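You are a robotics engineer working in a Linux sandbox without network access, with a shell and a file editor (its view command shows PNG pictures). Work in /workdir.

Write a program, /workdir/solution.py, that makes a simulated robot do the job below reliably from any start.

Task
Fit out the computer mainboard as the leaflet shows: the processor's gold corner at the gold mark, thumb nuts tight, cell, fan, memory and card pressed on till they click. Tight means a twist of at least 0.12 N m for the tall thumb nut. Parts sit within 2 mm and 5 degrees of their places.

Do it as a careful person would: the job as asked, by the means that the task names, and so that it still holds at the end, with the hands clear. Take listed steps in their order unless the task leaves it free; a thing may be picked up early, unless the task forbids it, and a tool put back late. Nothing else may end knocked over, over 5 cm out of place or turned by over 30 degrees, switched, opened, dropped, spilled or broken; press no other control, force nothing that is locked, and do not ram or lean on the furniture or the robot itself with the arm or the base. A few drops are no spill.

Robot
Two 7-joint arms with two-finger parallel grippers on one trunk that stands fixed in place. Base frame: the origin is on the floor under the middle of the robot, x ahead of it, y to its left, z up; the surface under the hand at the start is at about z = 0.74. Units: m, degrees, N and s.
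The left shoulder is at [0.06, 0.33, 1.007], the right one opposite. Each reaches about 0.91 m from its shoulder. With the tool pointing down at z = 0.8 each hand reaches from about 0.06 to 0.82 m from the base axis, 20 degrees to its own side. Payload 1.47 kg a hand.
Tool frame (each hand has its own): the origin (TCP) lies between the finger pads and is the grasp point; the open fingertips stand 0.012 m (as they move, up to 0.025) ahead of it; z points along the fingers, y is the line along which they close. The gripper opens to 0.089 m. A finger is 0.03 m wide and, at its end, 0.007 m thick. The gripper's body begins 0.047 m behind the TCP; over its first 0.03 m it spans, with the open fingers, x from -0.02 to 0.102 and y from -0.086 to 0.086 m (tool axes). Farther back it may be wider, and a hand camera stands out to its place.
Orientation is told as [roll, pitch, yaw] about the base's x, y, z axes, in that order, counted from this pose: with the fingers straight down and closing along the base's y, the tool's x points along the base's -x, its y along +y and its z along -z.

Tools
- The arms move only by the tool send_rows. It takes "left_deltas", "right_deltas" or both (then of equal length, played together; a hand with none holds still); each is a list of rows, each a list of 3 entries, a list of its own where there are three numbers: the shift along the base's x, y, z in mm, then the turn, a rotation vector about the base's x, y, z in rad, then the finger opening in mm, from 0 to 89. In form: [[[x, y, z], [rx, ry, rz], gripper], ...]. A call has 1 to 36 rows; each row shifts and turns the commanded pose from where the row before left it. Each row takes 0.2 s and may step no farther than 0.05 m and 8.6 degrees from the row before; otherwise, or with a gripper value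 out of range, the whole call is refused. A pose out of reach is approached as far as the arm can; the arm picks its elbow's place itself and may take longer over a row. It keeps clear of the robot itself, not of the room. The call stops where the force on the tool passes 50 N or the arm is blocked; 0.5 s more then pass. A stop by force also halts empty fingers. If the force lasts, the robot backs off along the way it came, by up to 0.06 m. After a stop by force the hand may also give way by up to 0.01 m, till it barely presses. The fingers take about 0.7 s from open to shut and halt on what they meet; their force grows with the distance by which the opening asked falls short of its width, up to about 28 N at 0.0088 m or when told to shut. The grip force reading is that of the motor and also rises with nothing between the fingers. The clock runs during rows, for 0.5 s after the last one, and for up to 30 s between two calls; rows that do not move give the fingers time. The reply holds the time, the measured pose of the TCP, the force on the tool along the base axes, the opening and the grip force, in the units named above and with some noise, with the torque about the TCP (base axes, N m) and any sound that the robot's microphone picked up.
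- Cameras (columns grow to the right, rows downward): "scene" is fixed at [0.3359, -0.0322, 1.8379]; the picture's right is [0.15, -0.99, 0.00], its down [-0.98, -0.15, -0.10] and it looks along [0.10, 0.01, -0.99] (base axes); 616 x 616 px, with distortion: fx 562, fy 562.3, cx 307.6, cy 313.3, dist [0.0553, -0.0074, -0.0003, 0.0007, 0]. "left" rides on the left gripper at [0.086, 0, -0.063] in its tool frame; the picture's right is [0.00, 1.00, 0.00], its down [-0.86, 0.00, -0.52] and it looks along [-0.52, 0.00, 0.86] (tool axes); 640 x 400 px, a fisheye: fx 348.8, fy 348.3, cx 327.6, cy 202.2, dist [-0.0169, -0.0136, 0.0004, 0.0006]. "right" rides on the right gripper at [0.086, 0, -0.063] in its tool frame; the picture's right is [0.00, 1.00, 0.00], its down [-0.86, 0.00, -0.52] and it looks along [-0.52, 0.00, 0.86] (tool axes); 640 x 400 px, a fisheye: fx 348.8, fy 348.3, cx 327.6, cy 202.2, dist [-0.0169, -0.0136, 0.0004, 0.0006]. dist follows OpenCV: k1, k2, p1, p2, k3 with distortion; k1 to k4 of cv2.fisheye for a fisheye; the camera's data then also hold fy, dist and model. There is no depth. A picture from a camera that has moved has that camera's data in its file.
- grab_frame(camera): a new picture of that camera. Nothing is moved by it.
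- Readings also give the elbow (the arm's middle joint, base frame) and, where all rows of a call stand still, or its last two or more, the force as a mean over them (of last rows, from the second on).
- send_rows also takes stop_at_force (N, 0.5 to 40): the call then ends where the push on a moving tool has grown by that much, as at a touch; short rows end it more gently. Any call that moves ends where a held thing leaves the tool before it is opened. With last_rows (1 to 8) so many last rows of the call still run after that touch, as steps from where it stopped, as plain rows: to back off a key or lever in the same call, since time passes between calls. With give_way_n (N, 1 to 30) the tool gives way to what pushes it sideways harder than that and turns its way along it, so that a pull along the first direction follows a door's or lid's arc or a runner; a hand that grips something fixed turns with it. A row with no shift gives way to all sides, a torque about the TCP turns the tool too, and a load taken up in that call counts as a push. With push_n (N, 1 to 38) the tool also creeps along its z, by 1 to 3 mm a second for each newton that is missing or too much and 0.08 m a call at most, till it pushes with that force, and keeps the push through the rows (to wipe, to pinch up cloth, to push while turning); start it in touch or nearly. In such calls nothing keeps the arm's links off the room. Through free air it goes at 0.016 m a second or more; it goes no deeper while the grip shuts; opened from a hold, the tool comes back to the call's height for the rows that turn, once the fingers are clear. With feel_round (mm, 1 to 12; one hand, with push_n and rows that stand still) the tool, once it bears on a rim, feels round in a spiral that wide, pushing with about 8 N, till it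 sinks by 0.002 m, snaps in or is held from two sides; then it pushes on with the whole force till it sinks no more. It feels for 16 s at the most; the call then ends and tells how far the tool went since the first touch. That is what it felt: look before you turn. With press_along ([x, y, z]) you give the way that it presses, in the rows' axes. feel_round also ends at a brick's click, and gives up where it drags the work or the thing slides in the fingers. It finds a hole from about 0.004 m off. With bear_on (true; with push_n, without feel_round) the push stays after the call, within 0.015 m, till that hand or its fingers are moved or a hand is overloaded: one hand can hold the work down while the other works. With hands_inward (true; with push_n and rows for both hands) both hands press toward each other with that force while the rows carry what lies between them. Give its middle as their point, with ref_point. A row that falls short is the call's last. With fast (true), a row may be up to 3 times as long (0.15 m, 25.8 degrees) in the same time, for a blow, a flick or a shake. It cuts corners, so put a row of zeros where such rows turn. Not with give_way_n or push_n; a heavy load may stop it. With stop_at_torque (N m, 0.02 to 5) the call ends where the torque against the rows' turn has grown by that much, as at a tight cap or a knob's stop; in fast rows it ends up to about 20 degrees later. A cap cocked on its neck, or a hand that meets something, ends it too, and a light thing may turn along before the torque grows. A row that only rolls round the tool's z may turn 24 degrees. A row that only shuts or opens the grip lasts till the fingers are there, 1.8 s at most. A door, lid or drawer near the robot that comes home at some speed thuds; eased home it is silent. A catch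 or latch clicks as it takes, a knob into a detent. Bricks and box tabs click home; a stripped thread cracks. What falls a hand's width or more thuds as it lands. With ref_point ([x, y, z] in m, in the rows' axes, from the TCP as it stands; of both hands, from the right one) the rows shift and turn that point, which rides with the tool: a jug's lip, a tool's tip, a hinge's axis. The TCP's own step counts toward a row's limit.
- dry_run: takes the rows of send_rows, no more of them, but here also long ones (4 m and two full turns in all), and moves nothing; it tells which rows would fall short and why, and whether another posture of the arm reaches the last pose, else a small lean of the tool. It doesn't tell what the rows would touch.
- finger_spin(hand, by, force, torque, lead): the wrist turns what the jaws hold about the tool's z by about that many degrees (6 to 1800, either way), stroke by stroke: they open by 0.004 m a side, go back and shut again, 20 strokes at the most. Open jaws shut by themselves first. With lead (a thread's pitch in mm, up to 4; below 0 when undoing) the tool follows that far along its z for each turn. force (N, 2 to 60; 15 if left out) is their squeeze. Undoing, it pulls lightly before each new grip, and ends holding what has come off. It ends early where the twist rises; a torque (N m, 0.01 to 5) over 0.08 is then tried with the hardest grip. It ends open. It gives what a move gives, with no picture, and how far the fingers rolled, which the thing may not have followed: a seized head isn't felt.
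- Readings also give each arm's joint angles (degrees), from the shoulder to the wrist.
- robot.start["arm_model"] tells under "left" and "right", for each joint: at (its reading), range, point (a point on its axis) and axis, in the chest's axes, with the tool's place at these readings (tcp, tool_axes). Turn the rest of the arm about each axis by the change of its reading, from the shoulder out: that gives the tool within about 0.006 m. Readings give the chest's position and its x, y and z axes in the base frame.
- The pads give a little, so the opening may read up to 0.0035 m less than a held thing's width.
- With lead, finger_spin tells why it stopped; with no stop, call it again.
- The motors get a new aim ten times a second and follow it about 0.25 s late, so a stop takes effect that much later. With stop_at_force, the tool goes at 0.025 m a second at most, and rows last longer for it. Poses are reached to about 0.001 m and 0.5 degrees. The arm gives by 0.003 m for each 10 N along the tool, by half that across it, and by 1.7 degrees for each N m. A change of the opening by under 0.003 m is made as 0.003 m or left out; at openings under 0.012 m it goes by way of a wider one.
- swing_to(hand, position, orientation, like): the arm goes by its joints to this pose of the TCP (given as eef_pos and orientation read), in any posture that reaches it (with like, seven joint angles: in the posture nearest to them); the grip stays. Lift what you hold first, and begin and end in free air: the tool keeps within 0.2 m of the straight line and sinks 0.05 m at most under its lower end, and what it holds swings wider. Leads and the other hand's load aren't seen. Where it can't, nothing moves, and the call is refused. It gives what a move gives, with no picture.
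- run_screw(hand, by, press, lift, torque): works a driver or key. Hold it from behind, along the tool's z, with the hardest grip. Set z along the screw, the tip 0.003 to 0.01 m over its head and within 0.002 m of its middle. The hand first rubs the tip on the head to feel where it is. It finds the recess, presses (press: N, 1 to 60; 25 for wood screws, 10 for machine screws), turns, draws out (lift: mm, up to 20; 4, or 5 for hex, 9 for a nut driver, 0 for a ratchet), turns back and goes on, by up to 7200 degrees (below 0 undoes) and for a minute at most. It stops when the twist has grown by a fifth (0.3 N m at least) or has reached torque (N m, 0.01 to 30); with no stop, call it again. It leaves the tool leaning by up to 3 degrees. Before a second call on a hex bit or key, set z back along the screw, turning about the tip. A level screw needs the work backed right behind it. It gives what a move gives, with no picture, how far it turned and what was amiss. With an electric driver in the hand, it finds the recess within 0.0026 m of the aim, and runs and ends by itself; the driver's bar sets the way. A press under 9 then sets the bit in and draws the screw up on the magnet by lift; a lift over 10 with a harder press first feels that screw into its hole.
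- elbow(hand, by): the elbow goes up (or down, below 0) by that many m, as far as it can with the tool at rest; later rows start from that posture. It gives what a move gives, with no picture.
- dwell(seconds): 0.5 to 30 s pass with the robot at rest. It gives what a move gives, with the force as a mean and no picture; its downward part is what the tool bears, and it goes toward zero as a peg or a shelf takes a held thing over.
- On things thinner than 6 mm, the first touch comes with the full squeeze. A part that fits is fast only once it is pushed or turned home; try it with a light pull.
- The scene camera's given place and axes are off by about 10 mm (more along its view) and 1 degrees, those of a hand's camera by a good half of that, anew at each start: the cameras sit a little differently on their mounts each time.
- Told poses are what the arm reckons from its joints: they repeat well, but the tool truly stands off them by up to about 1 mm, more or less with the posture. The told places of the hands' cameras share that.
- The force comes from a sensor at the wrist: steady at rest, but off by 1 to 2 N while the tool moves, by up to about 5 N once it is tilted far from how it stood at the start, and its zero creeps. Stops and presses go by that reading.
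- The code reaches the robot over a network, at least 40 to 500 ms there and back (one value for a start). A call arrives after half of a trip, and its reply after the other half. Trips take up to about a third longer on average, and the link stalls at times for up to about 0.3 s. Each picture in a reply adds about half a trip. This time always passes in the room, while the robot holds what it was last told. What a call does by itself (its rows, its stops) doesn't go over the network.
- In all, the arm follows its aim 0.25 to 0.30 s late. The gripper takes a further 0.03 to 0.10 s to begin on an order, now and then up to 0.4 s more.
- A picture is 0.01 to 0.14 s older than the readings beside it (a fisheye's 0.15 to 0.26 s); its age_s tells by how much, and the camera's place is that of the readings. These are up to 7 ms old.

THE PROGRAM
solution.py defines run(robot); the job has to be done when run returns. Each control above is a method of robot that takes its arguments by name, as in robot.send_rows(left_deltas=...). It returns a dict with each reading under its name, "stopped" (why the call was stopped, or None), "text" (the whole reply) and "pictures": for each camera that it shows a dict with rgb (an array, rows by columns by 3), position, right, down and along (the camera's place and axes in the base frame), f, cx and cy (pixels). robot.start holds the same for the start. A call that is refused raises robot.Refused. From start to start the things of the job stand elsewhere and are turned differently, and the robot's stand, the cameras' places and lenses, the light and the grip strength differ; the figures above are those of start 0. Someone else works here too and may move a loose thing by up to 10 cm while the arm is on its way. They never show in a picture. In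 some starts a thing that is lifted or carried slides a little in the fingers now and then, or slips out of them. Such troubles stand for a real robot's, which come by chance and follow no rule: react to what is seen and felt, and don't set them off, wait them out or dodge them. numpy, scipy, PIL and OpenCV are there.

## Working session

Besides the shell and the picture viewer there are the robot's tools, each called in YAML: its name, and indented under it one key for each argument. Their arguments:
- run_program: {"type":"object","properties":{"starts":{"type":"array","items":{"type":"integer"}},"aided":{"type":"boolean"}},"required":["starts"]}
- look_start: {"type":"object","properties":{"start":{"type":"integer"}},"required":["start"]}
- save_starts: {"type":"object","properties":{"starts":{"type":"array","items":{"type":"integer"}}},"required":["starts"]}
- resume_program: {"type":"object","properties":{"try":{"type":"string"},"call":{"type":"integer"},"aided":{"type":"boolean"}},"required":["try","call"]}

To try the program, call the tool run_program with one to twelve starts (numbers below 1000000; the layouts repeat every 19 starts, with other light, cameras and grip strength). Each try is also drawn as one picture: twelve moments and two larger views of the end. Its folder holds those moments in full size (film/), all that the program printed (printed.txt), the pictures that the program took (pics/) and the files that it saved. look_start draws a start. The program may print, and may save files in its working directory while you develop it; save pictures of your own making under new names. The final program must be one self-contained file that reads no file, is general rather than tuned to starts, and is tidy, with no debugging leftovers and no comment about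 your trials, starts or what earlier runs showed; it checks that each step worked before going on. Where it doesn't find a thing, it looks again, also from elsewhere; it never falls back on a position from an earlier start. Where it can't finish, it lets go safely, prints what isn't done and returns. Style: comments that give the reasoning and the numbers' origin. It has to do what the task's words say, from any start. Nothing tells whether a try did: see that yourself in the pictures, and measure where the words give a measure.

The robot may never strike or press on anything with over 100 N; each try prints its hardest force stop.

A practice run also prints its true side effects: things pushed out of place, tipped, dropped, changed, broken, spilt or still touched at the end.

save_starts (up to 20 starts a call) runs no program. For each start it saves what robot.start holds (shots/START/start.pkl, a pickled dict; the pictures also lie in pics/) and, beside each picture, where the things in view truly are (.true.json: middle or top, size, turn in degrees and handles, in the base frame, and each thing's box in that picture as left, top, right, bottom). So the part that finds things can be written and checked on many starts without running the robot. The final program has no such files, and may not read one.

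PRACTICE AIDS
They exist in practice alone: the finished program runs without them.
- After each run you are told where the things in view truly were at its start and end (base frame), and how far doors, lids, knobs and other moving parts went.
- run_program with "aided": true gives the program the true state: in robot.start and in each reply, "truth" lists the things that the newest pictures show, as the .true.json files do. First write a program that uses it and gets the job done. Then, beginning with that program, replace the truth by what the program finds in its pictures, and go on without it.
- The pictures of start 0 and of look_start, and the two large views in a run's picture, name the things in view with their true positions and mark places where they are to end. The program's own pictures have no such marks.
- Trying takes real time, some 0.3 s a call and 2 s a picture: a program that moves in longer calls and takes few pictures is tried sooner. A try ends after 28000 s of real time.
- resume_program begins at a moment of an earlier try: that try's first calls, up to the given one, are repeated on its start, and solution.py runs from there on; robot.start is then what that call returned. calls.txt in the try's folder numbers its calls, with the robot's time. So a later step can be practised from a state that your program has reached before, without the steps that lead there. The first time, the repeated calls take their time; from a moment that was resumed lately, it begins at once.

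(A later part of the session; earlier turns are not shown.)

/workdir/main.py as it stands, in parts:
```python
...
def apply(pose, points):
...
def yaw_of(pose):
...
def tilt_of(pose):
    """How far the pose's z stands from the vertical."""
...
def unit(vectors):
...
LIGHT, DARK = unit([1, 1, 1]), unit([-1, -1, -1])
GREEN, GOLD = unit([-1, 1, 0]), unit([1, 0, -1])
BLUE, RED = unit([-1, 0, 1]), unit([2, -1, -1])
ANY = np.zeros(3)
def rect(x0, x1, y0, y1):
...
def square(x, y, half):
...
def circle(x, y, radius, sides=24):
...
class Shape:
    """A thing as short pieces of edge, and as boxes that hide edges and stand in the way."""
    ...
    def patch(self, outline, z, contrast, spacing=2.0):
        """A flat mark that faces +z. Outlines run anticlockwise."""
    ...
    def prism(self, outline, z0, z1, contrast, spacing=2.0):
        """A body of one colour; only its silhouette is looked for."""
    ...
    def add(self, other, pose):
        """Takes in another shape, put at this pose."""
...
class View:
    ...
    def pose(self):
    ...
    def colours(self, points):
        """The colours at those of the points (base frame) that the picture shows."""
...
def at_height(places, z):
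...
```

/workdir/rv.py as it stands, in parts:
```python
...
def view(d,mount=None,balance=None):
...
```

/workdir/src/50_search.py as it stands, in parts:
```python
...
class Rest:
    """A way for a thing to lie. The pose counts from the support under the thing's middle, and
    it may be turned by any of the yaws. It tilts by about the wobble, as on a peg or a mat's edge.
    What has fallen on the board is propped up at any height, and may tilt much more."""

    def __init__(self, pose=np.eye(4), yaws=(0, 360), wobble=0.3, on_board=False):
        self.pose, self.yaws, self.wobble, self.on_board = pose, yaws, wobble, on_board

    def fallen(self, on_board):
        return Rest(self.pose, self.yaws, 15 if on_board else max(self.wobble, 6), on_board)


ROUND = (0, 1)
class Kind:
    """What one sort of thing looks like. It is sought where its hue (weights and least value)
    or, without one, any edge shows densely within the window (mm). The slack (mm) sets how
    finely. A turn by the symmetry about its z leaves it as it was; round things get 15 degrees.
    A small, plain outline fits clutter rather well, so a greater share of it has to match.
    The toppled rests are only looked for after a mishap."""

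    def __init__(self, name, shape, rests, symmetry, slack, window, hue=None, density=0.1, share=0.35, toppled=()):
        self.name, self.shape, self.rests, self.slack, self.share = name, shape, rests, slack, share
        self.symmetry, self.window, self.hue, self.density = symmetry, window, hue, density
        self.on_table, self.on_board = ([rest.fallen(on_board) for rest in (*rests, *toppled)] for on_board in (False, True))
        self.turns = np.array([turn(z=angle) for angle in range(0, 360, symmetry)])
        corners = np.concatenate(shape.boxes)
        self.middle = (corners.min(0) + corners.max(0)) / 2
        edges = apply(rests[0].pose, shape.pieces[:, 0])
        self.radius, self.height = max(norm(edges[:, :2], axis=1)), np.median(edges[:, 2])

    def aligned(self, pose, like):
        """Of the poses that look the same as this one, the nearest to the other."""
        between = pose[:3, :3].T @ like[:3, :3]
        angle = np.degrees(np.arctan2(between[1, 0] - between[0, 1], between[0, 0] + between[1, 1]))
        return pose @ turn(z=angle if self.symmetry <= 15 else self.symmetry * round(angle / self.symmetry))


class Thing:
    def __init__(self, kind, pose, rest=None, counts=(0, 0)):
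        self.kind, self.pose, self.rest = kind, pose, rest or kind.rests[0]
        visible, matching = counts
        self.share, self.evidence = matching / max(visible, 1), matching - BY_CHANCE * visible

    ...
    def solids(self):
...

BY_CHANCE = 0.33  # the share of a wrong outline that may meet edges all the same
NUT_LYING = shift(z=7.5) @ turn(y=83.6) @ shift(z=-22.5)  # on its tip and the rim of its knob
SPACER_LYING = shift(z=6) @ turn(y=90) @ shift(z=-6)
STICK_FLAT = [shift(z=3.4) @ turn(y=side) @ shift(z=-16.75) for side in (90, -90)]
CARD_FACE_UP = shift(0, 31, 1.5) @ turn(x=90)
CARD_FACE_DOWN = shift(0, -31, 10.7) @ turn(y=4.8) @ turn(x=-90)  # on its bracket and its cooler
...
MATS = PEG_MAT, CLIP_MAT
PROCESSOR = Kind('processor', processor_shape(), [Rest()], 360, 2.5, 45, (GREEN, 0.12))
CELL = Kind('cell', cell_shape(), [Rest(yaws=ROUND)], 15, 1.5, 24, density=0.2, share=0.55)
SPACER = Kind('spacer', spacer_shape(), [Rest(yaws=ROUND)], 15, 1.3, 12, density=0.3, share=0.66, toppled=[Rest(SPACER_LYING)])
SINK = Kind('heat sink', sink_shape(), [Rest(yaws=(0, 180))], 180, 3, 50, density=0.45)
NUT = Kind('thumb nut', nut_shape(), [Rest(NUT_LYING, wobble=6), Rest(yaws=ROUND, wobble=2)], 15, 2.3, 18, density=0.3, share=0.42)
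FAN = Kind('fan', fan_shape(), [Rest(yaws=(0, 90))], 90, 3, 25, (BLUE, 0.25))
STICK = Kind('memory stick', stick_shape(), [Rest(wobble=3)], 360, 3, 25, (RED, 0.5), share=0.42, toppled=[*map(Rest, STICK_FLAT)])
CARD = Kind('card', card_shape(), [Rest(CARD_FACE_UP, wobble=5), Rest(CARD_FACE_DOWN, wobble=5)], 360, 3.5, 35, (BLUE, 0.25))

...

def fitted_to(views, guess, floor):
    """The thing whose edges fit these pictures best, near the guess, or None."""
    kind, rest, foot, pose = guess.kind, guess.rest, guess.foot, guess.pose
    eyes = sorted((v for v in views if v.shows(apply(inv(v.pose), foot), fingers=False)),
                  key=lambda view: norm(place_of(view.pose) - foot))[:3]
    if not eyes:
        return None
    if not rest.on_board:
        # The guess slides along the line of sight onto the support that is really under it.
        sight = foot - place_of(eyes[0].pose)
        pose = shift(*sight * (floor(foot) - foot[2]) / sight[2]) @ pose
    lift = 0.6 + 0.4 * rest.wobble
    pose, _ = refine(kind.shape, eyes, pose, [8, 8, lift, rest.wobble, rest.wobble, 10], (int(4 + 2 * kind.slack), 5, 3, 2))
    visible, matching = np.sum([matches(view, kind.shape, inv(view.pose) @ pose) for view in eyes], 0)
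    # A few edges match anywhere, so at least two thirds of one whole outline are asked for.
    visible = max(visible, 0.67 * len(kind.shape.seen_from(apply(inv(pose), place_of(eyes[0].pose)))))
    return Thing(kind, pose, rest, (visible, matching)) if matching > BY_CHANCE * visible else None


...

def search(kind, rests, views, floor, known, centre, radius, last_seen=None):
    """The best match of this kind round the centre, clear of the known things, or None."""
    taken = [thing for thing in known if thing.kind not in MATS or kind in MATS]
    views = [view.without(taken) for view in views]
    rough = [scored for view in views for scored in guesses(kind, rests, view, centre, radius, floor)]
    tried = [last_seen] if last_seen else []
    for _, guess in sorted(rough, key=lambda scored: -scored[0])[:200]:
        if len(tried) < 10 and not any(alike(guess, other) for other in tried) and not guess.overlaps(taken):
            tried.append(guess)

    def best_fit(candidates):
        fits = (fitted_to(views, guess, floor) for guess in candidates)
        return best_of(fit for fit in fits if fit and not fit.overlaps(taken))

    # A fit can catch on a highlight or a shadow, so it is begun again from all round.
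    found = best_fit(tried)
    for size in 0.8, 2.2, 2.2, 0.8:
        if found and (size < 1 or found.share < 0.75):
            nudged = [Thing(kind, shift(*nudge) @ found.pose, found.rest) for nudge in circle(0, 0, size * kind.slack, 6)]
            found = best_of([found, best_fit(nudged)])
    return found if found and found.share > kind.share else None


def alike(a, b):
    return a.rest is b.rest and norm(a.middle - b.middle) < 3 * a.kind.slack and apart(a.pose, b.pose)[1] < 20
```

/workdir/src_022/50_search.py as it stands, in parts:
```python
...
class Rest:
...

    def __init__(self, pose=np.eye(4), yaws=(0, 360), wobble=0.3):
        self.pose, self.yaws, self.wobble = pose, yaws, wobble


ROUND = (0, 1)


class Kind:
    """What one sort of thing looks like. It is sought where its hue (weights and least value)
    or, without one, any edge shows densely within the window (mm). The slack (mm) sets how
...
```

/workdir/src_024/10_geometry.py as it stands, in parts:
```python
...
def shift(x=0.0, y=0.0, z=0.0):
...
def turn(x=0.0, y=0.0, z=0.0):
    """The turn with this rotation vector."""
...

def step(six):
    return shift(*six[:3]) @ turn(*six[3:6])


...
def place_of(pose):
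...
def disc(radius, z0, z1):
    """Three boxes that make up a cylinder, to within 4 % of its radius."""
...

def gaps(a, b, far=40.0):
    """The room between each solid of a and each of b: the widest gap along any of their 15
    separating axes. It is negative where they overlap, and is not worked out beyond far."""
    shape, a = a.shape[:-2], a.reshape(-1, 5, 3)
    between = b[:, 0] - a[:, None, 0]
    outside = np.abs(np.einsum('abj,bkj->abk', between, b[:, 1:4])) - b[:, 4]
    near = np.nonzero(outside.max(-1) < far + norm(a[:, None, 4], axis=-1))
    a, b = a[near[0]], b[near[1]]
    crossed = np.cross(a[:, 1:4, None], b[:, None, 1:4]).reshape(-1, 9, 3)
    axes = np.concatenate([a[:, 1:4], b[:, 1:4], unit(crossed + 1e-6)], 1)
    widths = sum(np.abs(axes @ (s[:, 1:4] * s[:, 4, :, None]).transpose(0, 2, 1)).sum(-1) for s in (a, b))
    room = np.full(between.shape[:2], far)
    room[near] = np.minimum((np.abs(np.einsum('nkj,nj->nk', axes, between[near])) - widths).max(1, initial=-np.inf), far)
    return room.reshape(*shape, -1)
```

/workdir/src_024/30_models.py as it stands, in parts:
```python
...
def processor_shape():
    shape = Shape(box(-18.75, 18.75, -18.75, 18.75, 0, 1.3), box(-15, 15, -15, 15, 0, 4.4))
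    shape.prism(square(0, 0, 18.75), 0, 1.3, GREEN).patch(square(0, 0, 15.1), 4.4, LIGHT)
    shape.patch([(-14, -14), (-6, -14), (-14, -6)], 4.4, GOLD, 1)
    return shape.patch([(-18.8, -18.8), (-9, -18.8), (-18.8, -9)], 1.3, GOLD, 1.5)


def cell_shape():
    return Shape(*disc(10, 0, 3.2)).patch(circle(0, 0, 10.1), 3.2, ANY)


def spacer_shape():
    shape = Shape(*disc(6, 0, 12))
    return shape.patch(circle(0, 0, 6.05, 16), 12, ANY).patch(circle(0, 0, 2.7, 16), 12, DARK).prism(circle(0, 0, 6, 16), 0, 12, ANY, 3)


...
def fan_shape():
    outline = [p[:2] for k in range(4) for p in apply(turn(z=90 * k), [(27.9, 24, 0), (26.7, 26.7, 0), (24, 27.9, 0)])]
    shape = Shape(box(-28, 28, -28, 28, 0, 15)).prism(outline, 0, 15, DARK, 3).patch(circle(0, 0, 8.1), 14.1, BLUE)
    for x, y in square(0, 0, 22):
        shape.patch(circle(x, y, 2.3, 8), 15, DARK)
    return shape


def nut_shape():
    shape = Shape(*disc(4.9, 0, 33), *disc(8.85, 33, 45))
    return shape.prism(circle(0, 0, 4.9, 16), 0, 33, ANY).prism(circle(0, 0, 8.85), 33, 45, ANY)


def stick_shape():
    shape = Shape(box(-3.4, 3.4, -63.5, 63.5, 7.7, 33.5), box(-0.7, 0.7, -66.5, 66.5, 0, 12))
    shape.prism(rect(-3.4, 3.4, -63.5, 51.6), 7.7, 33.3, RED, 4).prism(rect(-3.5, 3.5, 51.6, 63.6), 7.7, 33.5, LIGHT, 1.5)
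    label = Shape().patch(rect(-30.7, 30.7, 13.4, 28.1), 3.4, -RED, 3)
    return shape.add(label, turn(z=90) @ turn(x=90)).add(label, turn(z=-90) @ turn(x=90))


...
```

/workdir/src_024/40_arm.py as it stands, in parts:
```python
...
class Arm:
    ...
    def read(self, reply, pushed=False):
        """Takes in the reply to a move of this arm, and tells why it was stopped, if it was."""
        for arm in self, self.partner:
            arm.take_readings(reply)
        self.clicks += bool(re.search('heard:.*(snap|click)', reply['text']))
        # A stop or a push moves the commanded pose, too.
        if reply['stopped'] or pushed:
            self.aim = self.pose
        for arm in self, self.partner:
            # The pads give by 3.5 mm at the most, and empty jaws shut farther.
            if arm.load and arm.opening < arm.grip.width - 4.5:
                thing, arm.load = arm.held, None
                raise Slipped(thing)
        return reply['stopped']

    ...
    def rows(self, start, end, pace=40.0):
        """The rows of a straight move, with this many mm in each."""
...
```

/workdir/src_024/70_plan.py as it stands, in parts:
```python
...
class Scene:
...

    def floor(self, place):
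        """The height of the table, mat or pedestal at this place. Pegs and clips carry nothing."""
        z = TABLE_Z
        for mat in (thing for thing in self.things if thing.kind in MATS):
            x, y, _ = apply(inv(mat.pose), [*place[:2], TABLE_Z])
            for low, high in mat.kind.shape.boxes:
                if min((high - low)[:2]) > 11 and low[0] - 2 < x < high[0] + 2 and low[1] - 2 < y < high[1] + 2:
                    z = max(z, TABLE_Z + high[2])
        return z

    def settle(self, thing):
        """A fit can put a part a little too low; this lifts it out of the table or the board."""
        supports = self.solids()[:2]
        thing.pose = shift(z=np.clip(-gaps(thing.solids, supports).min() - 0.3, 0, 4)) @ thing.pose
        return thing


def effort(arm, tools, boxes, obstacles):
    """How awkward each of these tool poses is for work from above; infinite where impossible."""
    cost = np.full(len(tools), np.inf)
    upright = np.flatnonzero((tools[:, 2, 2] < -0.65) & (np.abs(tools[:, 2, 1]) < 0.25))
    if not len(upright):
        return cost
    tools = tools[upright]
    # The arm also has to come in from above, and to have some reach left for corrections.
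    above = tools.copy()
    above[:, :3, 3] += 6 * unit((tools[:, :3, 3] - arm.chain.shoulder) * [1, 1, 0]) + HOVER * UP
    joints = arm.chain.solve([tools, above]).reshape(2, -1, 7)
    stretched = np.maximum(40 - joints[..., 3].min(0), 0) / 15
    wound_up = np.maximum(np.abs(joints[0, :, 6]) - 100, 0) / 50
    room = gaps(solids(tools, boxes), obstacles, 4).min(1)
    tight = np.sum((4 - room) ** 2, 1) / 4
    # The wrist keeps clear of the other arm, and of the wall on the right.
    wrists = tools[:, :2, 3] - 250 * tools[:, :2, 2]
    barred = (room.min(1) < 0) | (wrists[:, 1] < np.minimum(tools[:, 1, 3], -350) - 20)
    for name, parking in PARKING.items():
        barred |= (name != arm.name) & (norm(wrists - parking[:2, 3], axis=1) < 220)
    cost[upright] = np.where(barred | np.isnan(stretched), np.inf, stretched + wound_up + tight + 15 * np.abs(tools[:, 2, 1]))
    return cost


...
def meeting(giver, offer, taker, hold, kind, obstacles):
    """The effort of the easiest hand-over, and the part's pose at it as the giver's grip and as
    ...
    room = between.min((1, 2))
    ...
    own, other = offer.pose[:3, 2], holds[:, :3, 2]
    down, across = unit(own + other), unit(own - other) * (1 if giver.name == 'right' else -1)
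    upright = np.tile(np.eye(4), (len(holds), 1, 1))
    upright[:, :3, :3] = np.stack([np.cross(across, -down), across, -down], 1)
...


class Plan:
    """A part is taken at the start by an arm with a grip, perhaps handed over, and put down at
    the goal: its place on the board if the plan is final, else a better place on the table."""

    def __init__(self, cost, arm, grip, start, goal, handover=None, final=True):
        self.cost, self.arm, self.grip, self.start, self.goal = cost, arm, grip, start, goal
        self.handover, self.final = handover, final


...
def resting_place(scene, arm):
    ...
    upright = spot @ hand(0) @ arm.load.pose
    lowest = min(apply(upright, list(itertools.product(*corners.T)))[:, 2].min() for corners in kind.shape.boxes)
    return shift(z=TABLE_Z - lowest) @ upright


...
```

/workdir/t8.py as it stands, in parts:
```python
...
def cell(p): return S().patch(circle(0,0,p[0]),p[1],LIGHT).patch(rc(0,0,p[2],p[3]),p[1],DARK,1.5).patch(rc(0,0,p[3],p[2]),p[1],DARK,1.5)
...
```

View /workdir/v/a.png

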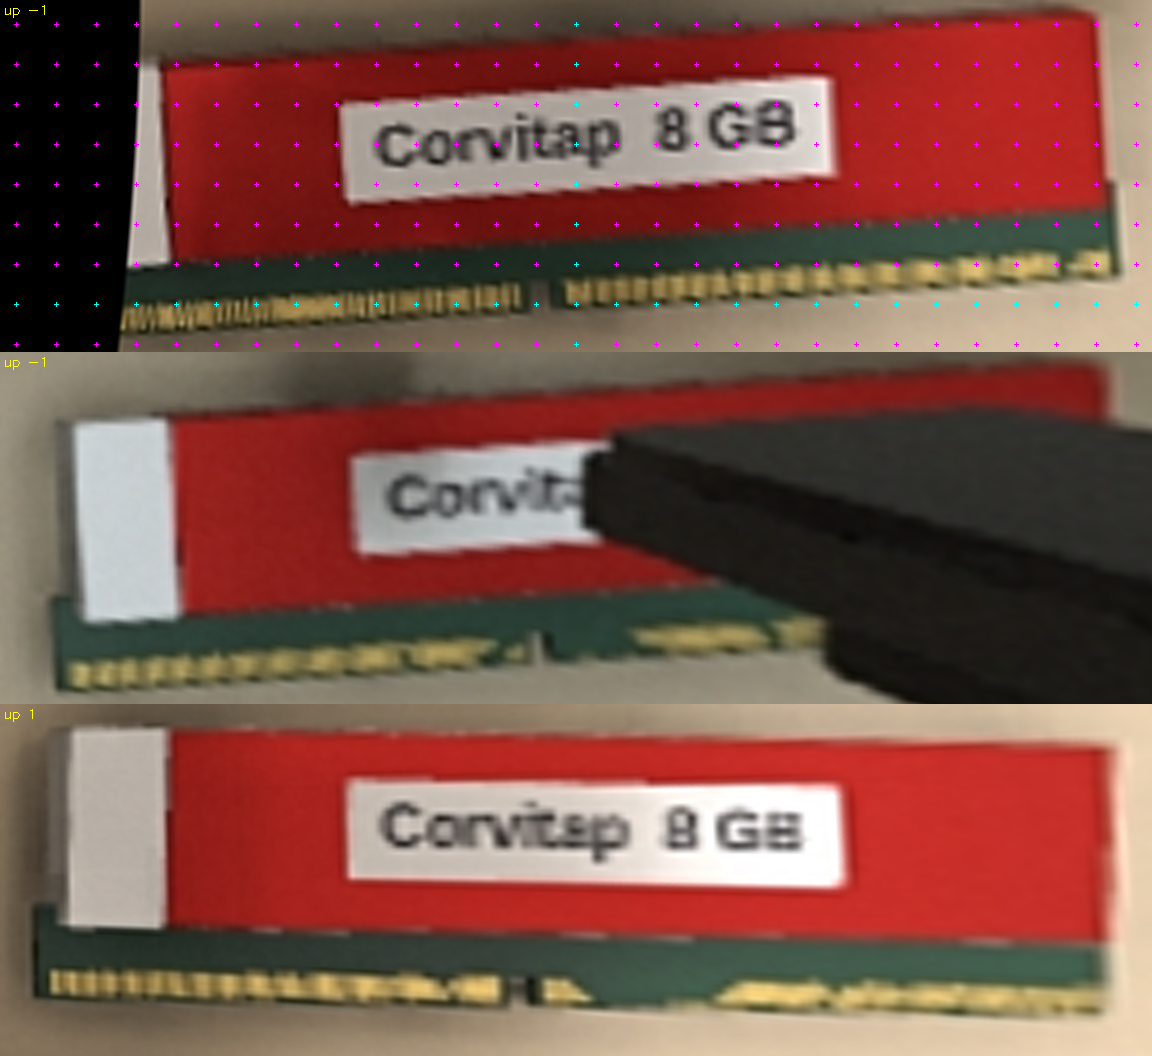

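```bash
cd /workdir; python3 st.py 24_97 185 225 | cut -c1-150; echo; python3 st.py 24_110 140 175| cut -c1-150; echo; python3 st.py 24_112 183 225| cut -c1-150; echo; python3 st.py 24_100 1022 1066| cut -c1-150; echo;  python3 st.py 24_100 120 150| cut -c1-150; python3 st.py 24_100 897 930| cut -c1-150;  python3 st.py 24_104 829 850| cut -c1-150; python3 st.py 24_108 100 270 'DONE|setback|hold|pressed|IN PL|lowered|note' | cut -c1-150
```

```text
186 hold True 20.1 of 20.0 [-0.5 0. 0.3] 
189 ! cell has slipped out of the fingers 
189 seek cell [607.2 290.5 801.] 
195 find cell False 1s 
204 note True cell [642.4 35.8 770.8] yaw -0.2 tilt 7.6 share 0.75 ev 30 rest 2B T [-36.6 270.2 -18.4] tilt 90 yaw 2.0 
204 find_on_board cell True 3s 
204 PLAN cell [642.6 35.8 772.4] left g0(F w20 c0.0) cost 1.2 
209 examine cell [657.1 39.1 778.6] yaw 0.0 tilt 4.8 share 0.63 ev 14 rest 2B T [-51.2 266.8 -26.2] tilt 90 yaw 2.0 moved [14.6 3.4 7.8] 
209 ! cell lies otherwise 
209 PLAN cell [657.2 39.2 780.2] left g0(F w20 c0.0) cost 1.3 
214 examine cell [658.1 42.5 786.4] yaw -1.5 tilt 20.8 share 0.68 ev 17 rest 2B T [-52.5 263.2 -33.9] tilt 90 yaw 2.0 moved [1.3 3.7 7.7] 
214 ! cell lies otherwise 
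214 PLAN cell [658.5 42.8 787.9] left g0(F w20 c0.0) cost 2.2 
219 examine cell [661. 51.7 785.] yaw -0.6 tilt 12.9 share 0.70 ev 18 rest 2B T [-55.3 254. -32.6] tilt 90 yaw 2.0 moved [2.7 9.2 -1.3] 
219 ! cell lies otherwise 
219 PLAN cell [661.3 52. 786.6] left g0(F w20 c0.0) cost 1.4 
224 examine cell [651.9 49.3 782.7] yaw -0.8 tilt 22.2 share 0.85 ev 25 rest 2B T [-46. 256.1 -30.1] tilt 90 yaw 2.0 moved [-9.2 -2.1 -2.5] 
224 ! cell lies otherwise 
224 PLAN cell [652. 49.9 784.1] left g0(F w20 c0.0) cost 1.3 

141 ! cell has slipped out of the fingers 
141 seek cell [587.3 118.7 813.5] 
150 note True cell [582.8 146. 743.9] yaw -0.0 tilt 1.6 share 1.00 ev 48 rest 2B T [-0.8 -0.1 0.5] tilt 0 yaw -106.0 
150 find_on_board cell True 3s 
150 PLAN cell [582.8 146.1 745.5] left g0(F w20 c0.0) cost 5.6 
155 examine cell [582.7 146.1 743.9] yaw 0.5 tilt 10.9 share 0.88 ev 27 rest 2B T [-1. -0. 0.6] tilt 0 yaw -106.0 moved [0.2 -0.1 -0.] 
155 ! cell lies otherwise 
155 PLAN cell [583. 146. 745.4] left g4(F w20 c1.3) cost 8.1 
160 examine cell [582.5 146.5 742.9] yaw 0.7 tilt 12.4 share 0.90 ev 27 rest 2B T [-0.7 -0.3 1.5] tilt 0 yaw -106.0 moved [-0.3 0.3 -1.] 
160 ! cell lies otherwise 
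169 find_on_board cell False 1s 

184 ! cell has slipped out of the fingers 
184 seek cell [580.9 135.5 810.9] 
193 note True cell [578.4 180.5 741.8] yaw -0.2 tilt 15.2 share 0.97 ev 46 rest 2B T [-0.4 -1. -1.4] tilt 0 yaw -45.0 
193 find_on_board cell True 3s 
193 PLAN cell [578.4 180. 743.4] right g4(F w20 c1.3) cost 8.2 
200 examine cell [578.1 179.5 739.7] yaw -0.2 tilt 4.8 share 0.95 ev 30 rest 2B T [-0.1 -0.7 0.8] tilt 0 yaw -45.0 moved [-0.3 -0.4 -2.1] 
200 ! cell lies otherwise 
200 PLAN cell [578.1 179.7 742.2] left g0(F w20 c0.0) cost 5.4 
207 examine cell [578.4 179.5 739.5] yaw -0.3 tilt 11.4 share 0.63 ev 15 rest 2B T [-0.3 -0.2 0.9] tilt 0 yaw -45.0 moved [0.2 -0.5 -1.1] 
207 ! cell lies otherwise 
207 PLAN cell [578.3 179.2 743.3] right g4(F w20 c1.3) cost 8.3 
214 examine cell [578.5 179.2 738.6] yaw 0.1 tilt 4.5 share 0.89 ev 27 rest 2B T [-0.4 -0.3 1.8] tilt 0 yaw -45.0 moved [0.1 0.1 -3.1] 
218 hold False 10.0 of 20.0 
220 ! fingers did not get hold of the cell 
220 seek cell [578.4 179.3 742.1] 

1022 DROP card at [-46. -55.3 78.6] 
1024 ! card has slipped out of the fingers 
1024 seek card [629.4 40.9 866.6] 
1033 note True card [646.5 9.4 766.7] yaw 77.2 tilt 89.7 share 0.67 ev 156 rest 5B T [-0.9 -0.3 -0.4] tilt 90 yaw 77.0 
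1033 find_on_board card True 15s 
1033 PLAN card [614.9 10.3 758.4] left g91(M w52 c1.0) STAGE cost 14.3 
1038 examine card [646.9 10. 765.9] yaw 77.2 tilt 90.0 share 0.80 ev 119 rest 5B T [-1.3 -1. 0.5] tilt 90 yaw 77.0 moved [0.4 0.7 -0.9] 
1044 ! fingers did not get hold of the card 
1044 seek card [615.3 11. 757.8] 
1053 note True card [646.6 9.4 766.5] yaw 77.1 tilt 89.7 share 0.67 ev 156 rest 5B T [-1. -0.4 -0.3] tilt 90 yaw 77.0 
1053 find_on_board card True 17s 
1053 PLAN card [615. 10.4 758.3] right g86(M w52 c1.0) STAGE cost 14.3 
1060 examine card [646. 8.7 765.9] yaw 77.2 tilt 90.2 share 0.86 ev 171 rest 5B T [-0.5 0.4 0.5] tilt 90 yaw 77.0 moved [-0.5 -0.8 -0.8] 
1066 ! fingers did not get hold of the card 
1066 seek card [614.5 9.6 757.8] 

126 PLAN cell [560.4 390.9 752.4] left g0(F w20 c0.0) cost 1.3 
131 examine cell [560.1 391. 751.] yaw -0.0 tilt 0.0 share 1.00 ev 32 rest 0 T [-0.1 -1. 0.4] tilt 0 yaw -90.0 moved [-0.4 0. 0.3] 
135 hold True 20.0 of 20.0 [0.1 0. -0.5] 
139 DROP cell at [142.4 -30.2 55.3] 
141 ! cell has slipped out of the fingers 
141 seek cell [622.1 196.6 813.] 
150 note True cell [645.2 202.1 746.9] yaw 0.3 tilt 21.7 share 0.95 ev 45 rest 2B T [-1.1 0.3 -1.4] tilt 32 yaw -146.0 
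150 find_on_board cell True 2s 
897 DROP stick at [-127.7 57.4 55.5] 
899 ! stick has slipped out of the fingers 
899 seek stick [478. -29.7 828.2] 
910 note True stick [506.9 0.1 750.5] yaw 84.2 tilt 97.8 share 0.88 ev 173 rest 5B T [-1.8 -9.5 -5.2] tilt 90 yaw -169.0 
910 find_on_board stick True 29s 
919 find_on_board stick False 16s 
829 DROP fan at [-254.9 -3. 101.1] 
831 ! fan has slipped out of the fingers 
831 seek fan [631. -109.8 864.5] 
837 find fan False 0s 
848 note True fan [624. 84.5 743.9] yaw 84.3 tilt 4.2 share 0.47 ev 42 rest 2B T [5.1 -222. 16.7] tilt 29 yaw -39.0 
848 find_on_board fan True 3s 
111 lowered True [-18. 32.6 4.6] yaw 0.1 tilt 0.3 
117 IN PLACE processor True [0.1 0.2 -0.1 0. 0.1 0.1] 126/183 T [0.2 0.1 0.7] tilt 0 yaw -91.0 
117 DONE processor 
135 hold True 20.1 of 20.0 [0.3 0. -0.7] 
146 lowered True [-58.1 -42.5 3.4] yaw 90.2 tilt 0.0 
165 pressed False 
181 pressed False 
197 pressed False 
202 IN PLACE cell False [-0.7 -0.4 -0.1 0. -0. 0.] 3/24 T [5. -2.6 2.] tilt 0 yaw -155.0 
202 ! cell has not stayed in its place 
211 note True cell [580.1 76.3 759.] yaw 0.0 tilt 0.6 share 1.00 ev 48 rest 2B T [-0.1 -0.3 0.4] tilt 0 yaw -155.0 
220 hold True 20.1 of 20.0 [-0.2 0. -0.1] 
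232 lowered True [-57.8 -41.6 2.7] yaw 105.3 tilt 0.2 
245 pressed True 
246 DONE cell 
264 hold True 11.6 of 12.0 [-0.3 0. -1.] 
270 ! spacer has slipped out of the fingers 
```

```bash
cd /workdir; python3 - <<'E'
def sub(p,*pairs):
    s=open(p).read()
    for a,b in pairs:
        assert s.count(a)==1,(p,a,s.count(a))
        s=s.replace(a,b)
    open(p,'w').write(s)
sub('src/10_geometry.py',
('''def step(six):''','''def over(height):
    """The turn that puts a thing of this height on its head."""
    return shift(z=height) @ turn(x=180)


def step(six):'''),
('''def gaps(a, b''','''def heights(rows):
    """The lowest and the highest point of each of these solids."""
    half = np.sum(np.abs(rows[:, 1:4, 2]) * rows[:, 4], -1)
    return rows[:, 0, 2] - half, rows[:, 0, 2] + half


def gaps(a, b'''))
sub('src/30_models.py',
('''    shape.patch([(-14, -14), (-6, -14), (-14, -6)], 4.4, GOLD, 1)
''','''    shape.add(Shape().patch(square(0, 0, 18.75), 0, ANY), over(0))
    shape.patch([(-14, -14), (-6, -14), (-14, -6)], 4.4, GOLD, 1)
'''),
('''    return Shape(*disc(10, 0, 3.2)).patch(circle(0, 0, 10.1), 3.2, ANY)
''','''    face = Shape().patch(circle(0, 0, 10.1), 3.2, ANY)
    return Shape(*disc(10, 0, 3.2)).add(face, np.eye(4)).add(face, over(3.2))
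'''),
('''    shape = Shape(*disc(6, 0, 12))
    return shape.patch(circle(0, 0, 6.05, 16), 12, ANY).patch(circle(0, 0, 2.7, 16), 12, DARK).prism(circle(0, 0, 6, 16), 0, 12, ANY, 3)
''','''    end = Shape().patch(circle(0, 0, 6.05, 16), 12, ANY).patch(circle(0, 0, 2.7, 16), 12, DARK)
    return Shape(*disc(6, 0, 12)).add(end, np.eye(4)).add(end, over(12)).prism(circle(0, 0, 6, 16), 0, 12, ANY, 3)
'''),
('''    for x, y in square(0, 0, 22):
        shape.patch(circle(x, y, 2.3, 8), 15, DARK)
    return shape
''','''    for x, y in square(0, 0, 22):
        hole = Shape().patch(circle(x, y, 2.3, 8), 15, DARK)
        shape.add(hole, np.eye(4)).add(hole, over(15))
    return shape
'''),
('''    return shape.prism(circle(0, 0, 4.9, 16), 0, 33, ANY)''','''    shape.add(Shape().patch(circle(0, 0, 2.4, 8), 0, DARK), over(0))
    return shape.prism(circle(0, 0, 4.9, 16), 0, 33, ANY)'''),
('''    label = Shape().patch(rect(-30.7, 30.7, 13.4, 28.1), 3.4, -RED, 3)
    return shape.add(label, turn(z=90) @ turn(x=90)).add(label, turn(z=-90) @ turn(x=90))
''','''    face = Shape().patch(rect(-30.7, 30.7, 13.4, 28.1), 3.4, -RED, 3).patch(rect(-65, 65, 0.5, 3.6), 0.7, GOLD, 5)
    return shape.add(face, turn(z=90) @ turn(x=90)).add(face, turn(z=-90) @ turn(x=90))
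'''))
sub('src/40_arm.py',
('''        for arm in self, self.partner:
            # The pads give by 3.5 mm at the most, and empty jaws shut farther.
            if arm.load and arm.opening < arm.grip.width - 4.5:
''','''        for arm in self, self.partner:
            # The pads give by 3.5 mm at the most, and empty jaws shut farther.
            if arm.load and (arm.opening < arm.grip.width - 4.5 or arm is self and 'left the tool' in str(reply['stopped'])):
'''))
sub('src/50_search.py',
('''    def __init__(self, pose=np.eye(4), yaws=(0, 360), wobble=0.3, on_board=False):
        self.pose, self.yaws, self.wobble, self.on_board = pose, yaws, wobble, on_board

    def fallen(self, on_board):
        return Rest(self.pose, self.yaws, 15 if on_board else max(self.wobble, 6), on_board)
''','''    def __init__(self, pose=np.eye(4), yaws=(0, 360), wobble=0.3):
        self.pose, self.yaws, self.wobble = pose, yaws, wobble
        self.propped, self.flat = False, None

    def fallen(self, propped):
        rest = Rest(self.pose, self.yaws, 15 if propped else max(self.wobble, 6))
        rest.propped, rest.flat = propped, self
        return rest
'''),
('''    What has fallen on the board is propped up at any height, and may tilt much more."""''',
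 '''    What has fallen among other things may be propped up at any height, and tilt much more."""'''),
('''    def __init__(self, name, shape, rests, symmetry, slack, window, hue=None, density=0.1, share=0.35, toppled=()):
''','''    def __init__(self, name, shape, rests, symmetry, slack, window, hue=None, density=0.1, share=0.35, toppled=(), ends=()):
'''),
('''    The toppled rests are only looked for after a mishap."""''','''    The toppled rests are only looked for after a mishap. The ends are a turn that swaps two like ends."""'''),
('''        self.on_table, self.on_board = ([rest.fallen(on_board) for rest in (*rests, *toppled)] for on_board in (False, True))
        self.turns = np.array([turn(z=angle) for angle in range(0, 360, symmetry)])
''','''        self.fallen, self.propped = ([rest.fallen(propped) for rest in (*rests, *toppled)] for propped in (False, True))
        self.ends = [np.eye(4), *ends]
        self.turns = np.array([end @ turn(z=angle) for end in self.ends for angle in range(0, 360, symmetry)])
'''),
('''        between = pose[:3, :3].T @ like[:3, :3]
''','''        pose = max((pose @ end for end in self.ends), key=lambda turned: turned[:3, 2] @ like[:3, 2])
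        between = pose[:3, :3].T @ like[:3, :3]
'''),
('''    def __init__(self, kind, pose, rest=None, counts=(0, 0)):
        self.kind, self.pose, self.rest = kind, pose, rest or kind.rests[0]
''','''    def __init__(self, kind, pose, rest=None, counts=(0, 0), views=()):
        self.kind, self.pose, self.rest = kind, pose, rest or kind.rests[0]
        self.views, self.looks = list(views), 0  # the pictures that show it, and how often it has been examined
'''),
('''PROCESSOR = Kind('processor', processor_shape(), [Rest()], 360, 2.5, 45, (GREEN, 0.12))
CELL = Kind('cell', cell_shape(), [Rest(yaws=ROUND)], 15, 1.5, 24, density=0.2, share=0.55)
SPACER = Kind('spacer', spacer_shape(), [Rest(yaws=ROUND)], 15, 1.3, 12, density=0.3, share=0.66, toppled=[Rest(SPACER_LYING)])
''','''PROCESSOR = Kind('processor', processor_shape(), [Rest()], 360, 2.5, 45, (GREEN, 0.12), toppled=[Rest(over(4.4), (0, 90))])
CELL = Kind('cell', cell_shape(), [Rest(yaws=ROUND)], 15, 1.5, 24, density=0.2, share=0.55,
            toppled=[Rest(over(3.2), ROUND), Rest(on_side(10, 3.2), (0, 180))])
SPACER = Kind('spacer', spacer_shape(), [Rest(yaws=ROUND)], 15, 1.3, 12, density=0.3, share=0.66,
              toppled=[Rest(on_side(6, 12), (0, 180))], ends=[over(12)])
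'''),
('''15, 2.3, 18, density=0.3, share=0.42)
FAN = Kind('fan', fan_shape(), [Rest(yaws=(0, 90))], 90, 3, 25, (BLUE, 0.25))
''','''15, 2.3, 18, density=0.3, share=0.42,
           toppled=[Rest(over(45), ROUND, 2)])
FAN = Kind('fan', fan_shape(), [Rest(yaws=(0, 90))], 90, 3, 25, (BLUE, 0.25), toppled=[Rest(over(15), (0, 90)), Rest(on_side(28, 15))])
'''),
('''BY_CHANCE = 0.33 ''','''def on_side(radius, height, side=90):
    return shift(z=radius) @ turn(y=side) @ shift(z=-height / 2)


BY_CHANCE = 0.33 '''),
('''SPACER_LYING = shift(z=6) @ turn(y=90) @ shift(z=-6)
STICK_FLAT = [shift(z=3.4) @ turn(y=side) @ shift(z=-16.75) for side in (90, -90)]
''',''),
('''share=0.42, toppled=[*map(Rest, STICK_FLAT)])''','''share=0.42,
             toppled=[Rest(on_side(3.4, 33.5, side)) for side in (90, -90)])'''),
('''                  key=lambda view: norm(place_of(view.pose) - foot))[:3]
    if not eyes:
        return None
    if not rest.on_board:
''','''                  key=lambda view: norm(place_of(view.pose) - foot))[:9 if len(views) <= 9 else 3]
    if not eyes:
        return None
    if not rest.propped:
'''),
('''    return Thing(kind, pose, rest, (visible, matching)) if''','''    return Thing(kind, pose, rest, (visible, matching), eyes) if'''))
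E
grep -n "on_board\|on_table" src/*.py devrun.py rv.py | cut -c1-170
```

```text
src/70_plan.py:151:    for rest in [rest.pose for rest in kind.on_table] + [np.eye(4)]:
src/80_job.py:184:        rests = kind.on_table if kind in self.upset else kind.rests
src/80_job.py:190:    def find_on_board(self, kind):
src/80_job.py:196:        return self.note(best_of(search(kind, kind.on_board, views.values(), level(TABLE_Z + height), known,
src/80_job.py:216:            self.find_on_board(kind)
src/80_job.py:230:        if thing.rest.on_board:
src/80_job.py:232:            return search(kind, kind.on_board, views, level(thing.foot[2]), known, thing.foot, CLOSE_BY, thing)
src/80_job.py:233:        rests = kind.rests if thing.rest in kind.rests else kind.on_table
src/80_job.py:309:                    self.find_on_board(kind)
devrun.py:25:def ri(t): return (t.kind.rests+t.kind.on_table+t.kind.on_board).index(t.rest)
devrun.py:26:def ts(t): return 'None' if t is None else '%s %s share %.2f ev %.0f rest %d%s'%(t.kind.name,ps(t.pose),t.share,t.evidence,ri(t),'B'*t.rest.on_board)+tr(t)
devrun.py:95:wrap(Job,'find_on_board',after=lambda r,j,k:log('@ find_on_board',k.name,r,'%.0fs'%S.cpu))
rv.py:23:    s=Scene(); s.board=d['board']; s.things=[Thing(KS[n],p,(KS[n].rests+KS[n].on_table+KS[n].on_board)[r]) for n,p,r in d['things']]; s.mounted=[(KS[n],p) for n,
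```

```bash
cd /workdir; cat > ed.py <<'E'
def sub(p,*pairs):
    s=open(p).read()
    for a,b in pairs:
        assert s.count(a)==1,(p,a,s.count(a))
        s=s.replace(a,b)
    open(p,'w').write(s)
def between(p,a,b,new):
    s=open(p).read(); i=s.index(a); j=s.index(b,i); open(p,'w').write(s[:i]+new+s[j:])
E
python3 - <<'E'
from ed import *
sub('src/50_search.py',
('''def fitted_to(views, guess, floor):
    """The thing whose edges fit these pictures best, near the guess, or None."""
''','''def fitted_to(views, guess, floor, older=()):
    """The thing near the guess that best fits the nearest three pictures and the older ones, or None."""
'''),
('''[:9 if len(views) <= 9 else 3]''','''[:3] + list(older)'''),
('''def search(kind, rests, views, floor, known, centre, radius, last_seen=None):''','''def search(kind, rests, views, floor, known, centre, radius, last_seen=None, older=()):'''),
('''fitted_to(views, guess, floor) for guess in candidates''','''fitted_to(views, guess, floor, older) for guess in candidates'''),
('''def alike(a, b):''','''def shows_plus(cell):
    """Whether the face of the cell that is up has the dark plus sign in its middle."""
    face = cell.pose if cell.pose[2, 2] > 0 else cell.pose @ over(3.2)
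    shades = []
    for view in cell.views[:2]:
        middle, ring = (view.colours(apply(face, at_height(circle(0, 0, radius, 8), 3.2))).mean(-1) for radius in (0.5, 6.5))
        if len(middle) and len(ring):
            shades.append(middle.min() / np.median(ring))
    return min(shades, default=0) < 0.87


def alike(a, b):'''))
between('src/70_plan.py','    def floor(self, place):','def effort(','''    def floor(self, place):
        """The height of the table, board, mat or pedestal at this place. Pegs and clips carry nothing."""
        z = TABLE_Z + TRAY * (np.abs(apply(inv(self.board), [*place[:2], TABLE_Z])[:2]).max() < 96)
        for mat in (thing for thing in self.things if thing.kind in MATS):
            x, y, _ = apply(inv(mat.pose), [*place[:2], TABLE_Z])
            for low, high in mat.kind.shape.boxes:
                if min((high - low)[:2]) > 11 and low[0] - 2 < x < high[0] + 2 and low[1] - 2 < y < high[1] + 2:
                    z = max(z, TABLE_Z + high[2])
        return z

    def settle(self, thing):
        """Corrects what the pictures tell badly of a part: its tilt, which side is up, and its height."""
        kind, rest = thing.kind, thing.rest
        if rest.flat:
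            support = shift(*thing.foot) @ turn(z=yaw_of(thing.pose @ inv(rest.pose)))
            flat = fitted_to([], Thing(kind, support @ rest.pose, rest.flat), self.floor, thing.views)
            if flat and flat.share > thing.share - 0.07:
                thing.pose = flat.pose
        if rest.flat and kind is CELL and abs(thing.pose[2, 2]) > 0.5 and shows_plus(thing) != (thing.pose[2, 2] > 0):
            rests = kind.propped if rest.propped else kind.fallen
            thing.pose, thing.rest = thing.pose @ over(3.2), rests[int(thing.pose[2, 2] > 0)]
        supports = self.solids()[:2]
        thing.pose = shift(z=np.clip(-gaps(thing.solids, supports).min() - 0.3, 0, 4)) @ thing.pose
        return thing


''')
sub('src/70_plan.py',
('kind.on_table]','kind.fallen]'),
('''    lowest = min(apply(upright, list(itertools.product(*corners.T)))[:, 2].min() for corners in kind.shape.boxes)
    return shift(z=TABLE_Z - lowest) @ upright
''','''    return shift(z=TABLE_Z - heights(solids(upright, kind.shape.boxes))[0].min()) @ upright
'''),
('''    down, across = unit(own + other), unit(own - other) * (1 if giver.name == 'right' else -1)
''','''    across = unit(own - other) * (1 if giver.name == 'right' else -1)
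    down = unit(np.cross(np.cross(across, own + other - 0.01 * offer.pose[:3, 0]), across))
'''),
('''    the goal: its place on the board if the plan is final, else a better place on the table."""

    def __init__(self, cost, arm, grip, start, goal, handover=None, final=True):
        self.cost, self.arm, self.grip, self.start, self.goal = cost, arm, grip, start, goal
        self.handover, self.final = handover, final
''','''    the goal: its place on the board, or a better place on the table."""

    def __init__(self, cost, arm, grip, start, goal, handover=None):
        self.cost, self.arm, self.grip, self.start, self.goal, self.handover = cost, arm, grip, start, goal, handover

    @property
    def final(self):
        return self.goal[2, 3] > TABLE_Z + TRAY and tilt_of(self.goal) < 2 and self.on_board
'''))
E
sed -n '/^DETOUR/,$p' src/70_plan.py | head -5
```

```text
DETOUR = 8.0  # the effort that putting a part down and taking it anew is worth


def plan_for(scene, arms, thing, places, only_aside=False):
    """The easiest plan to get this part to one of these places on the board, or None."""
```

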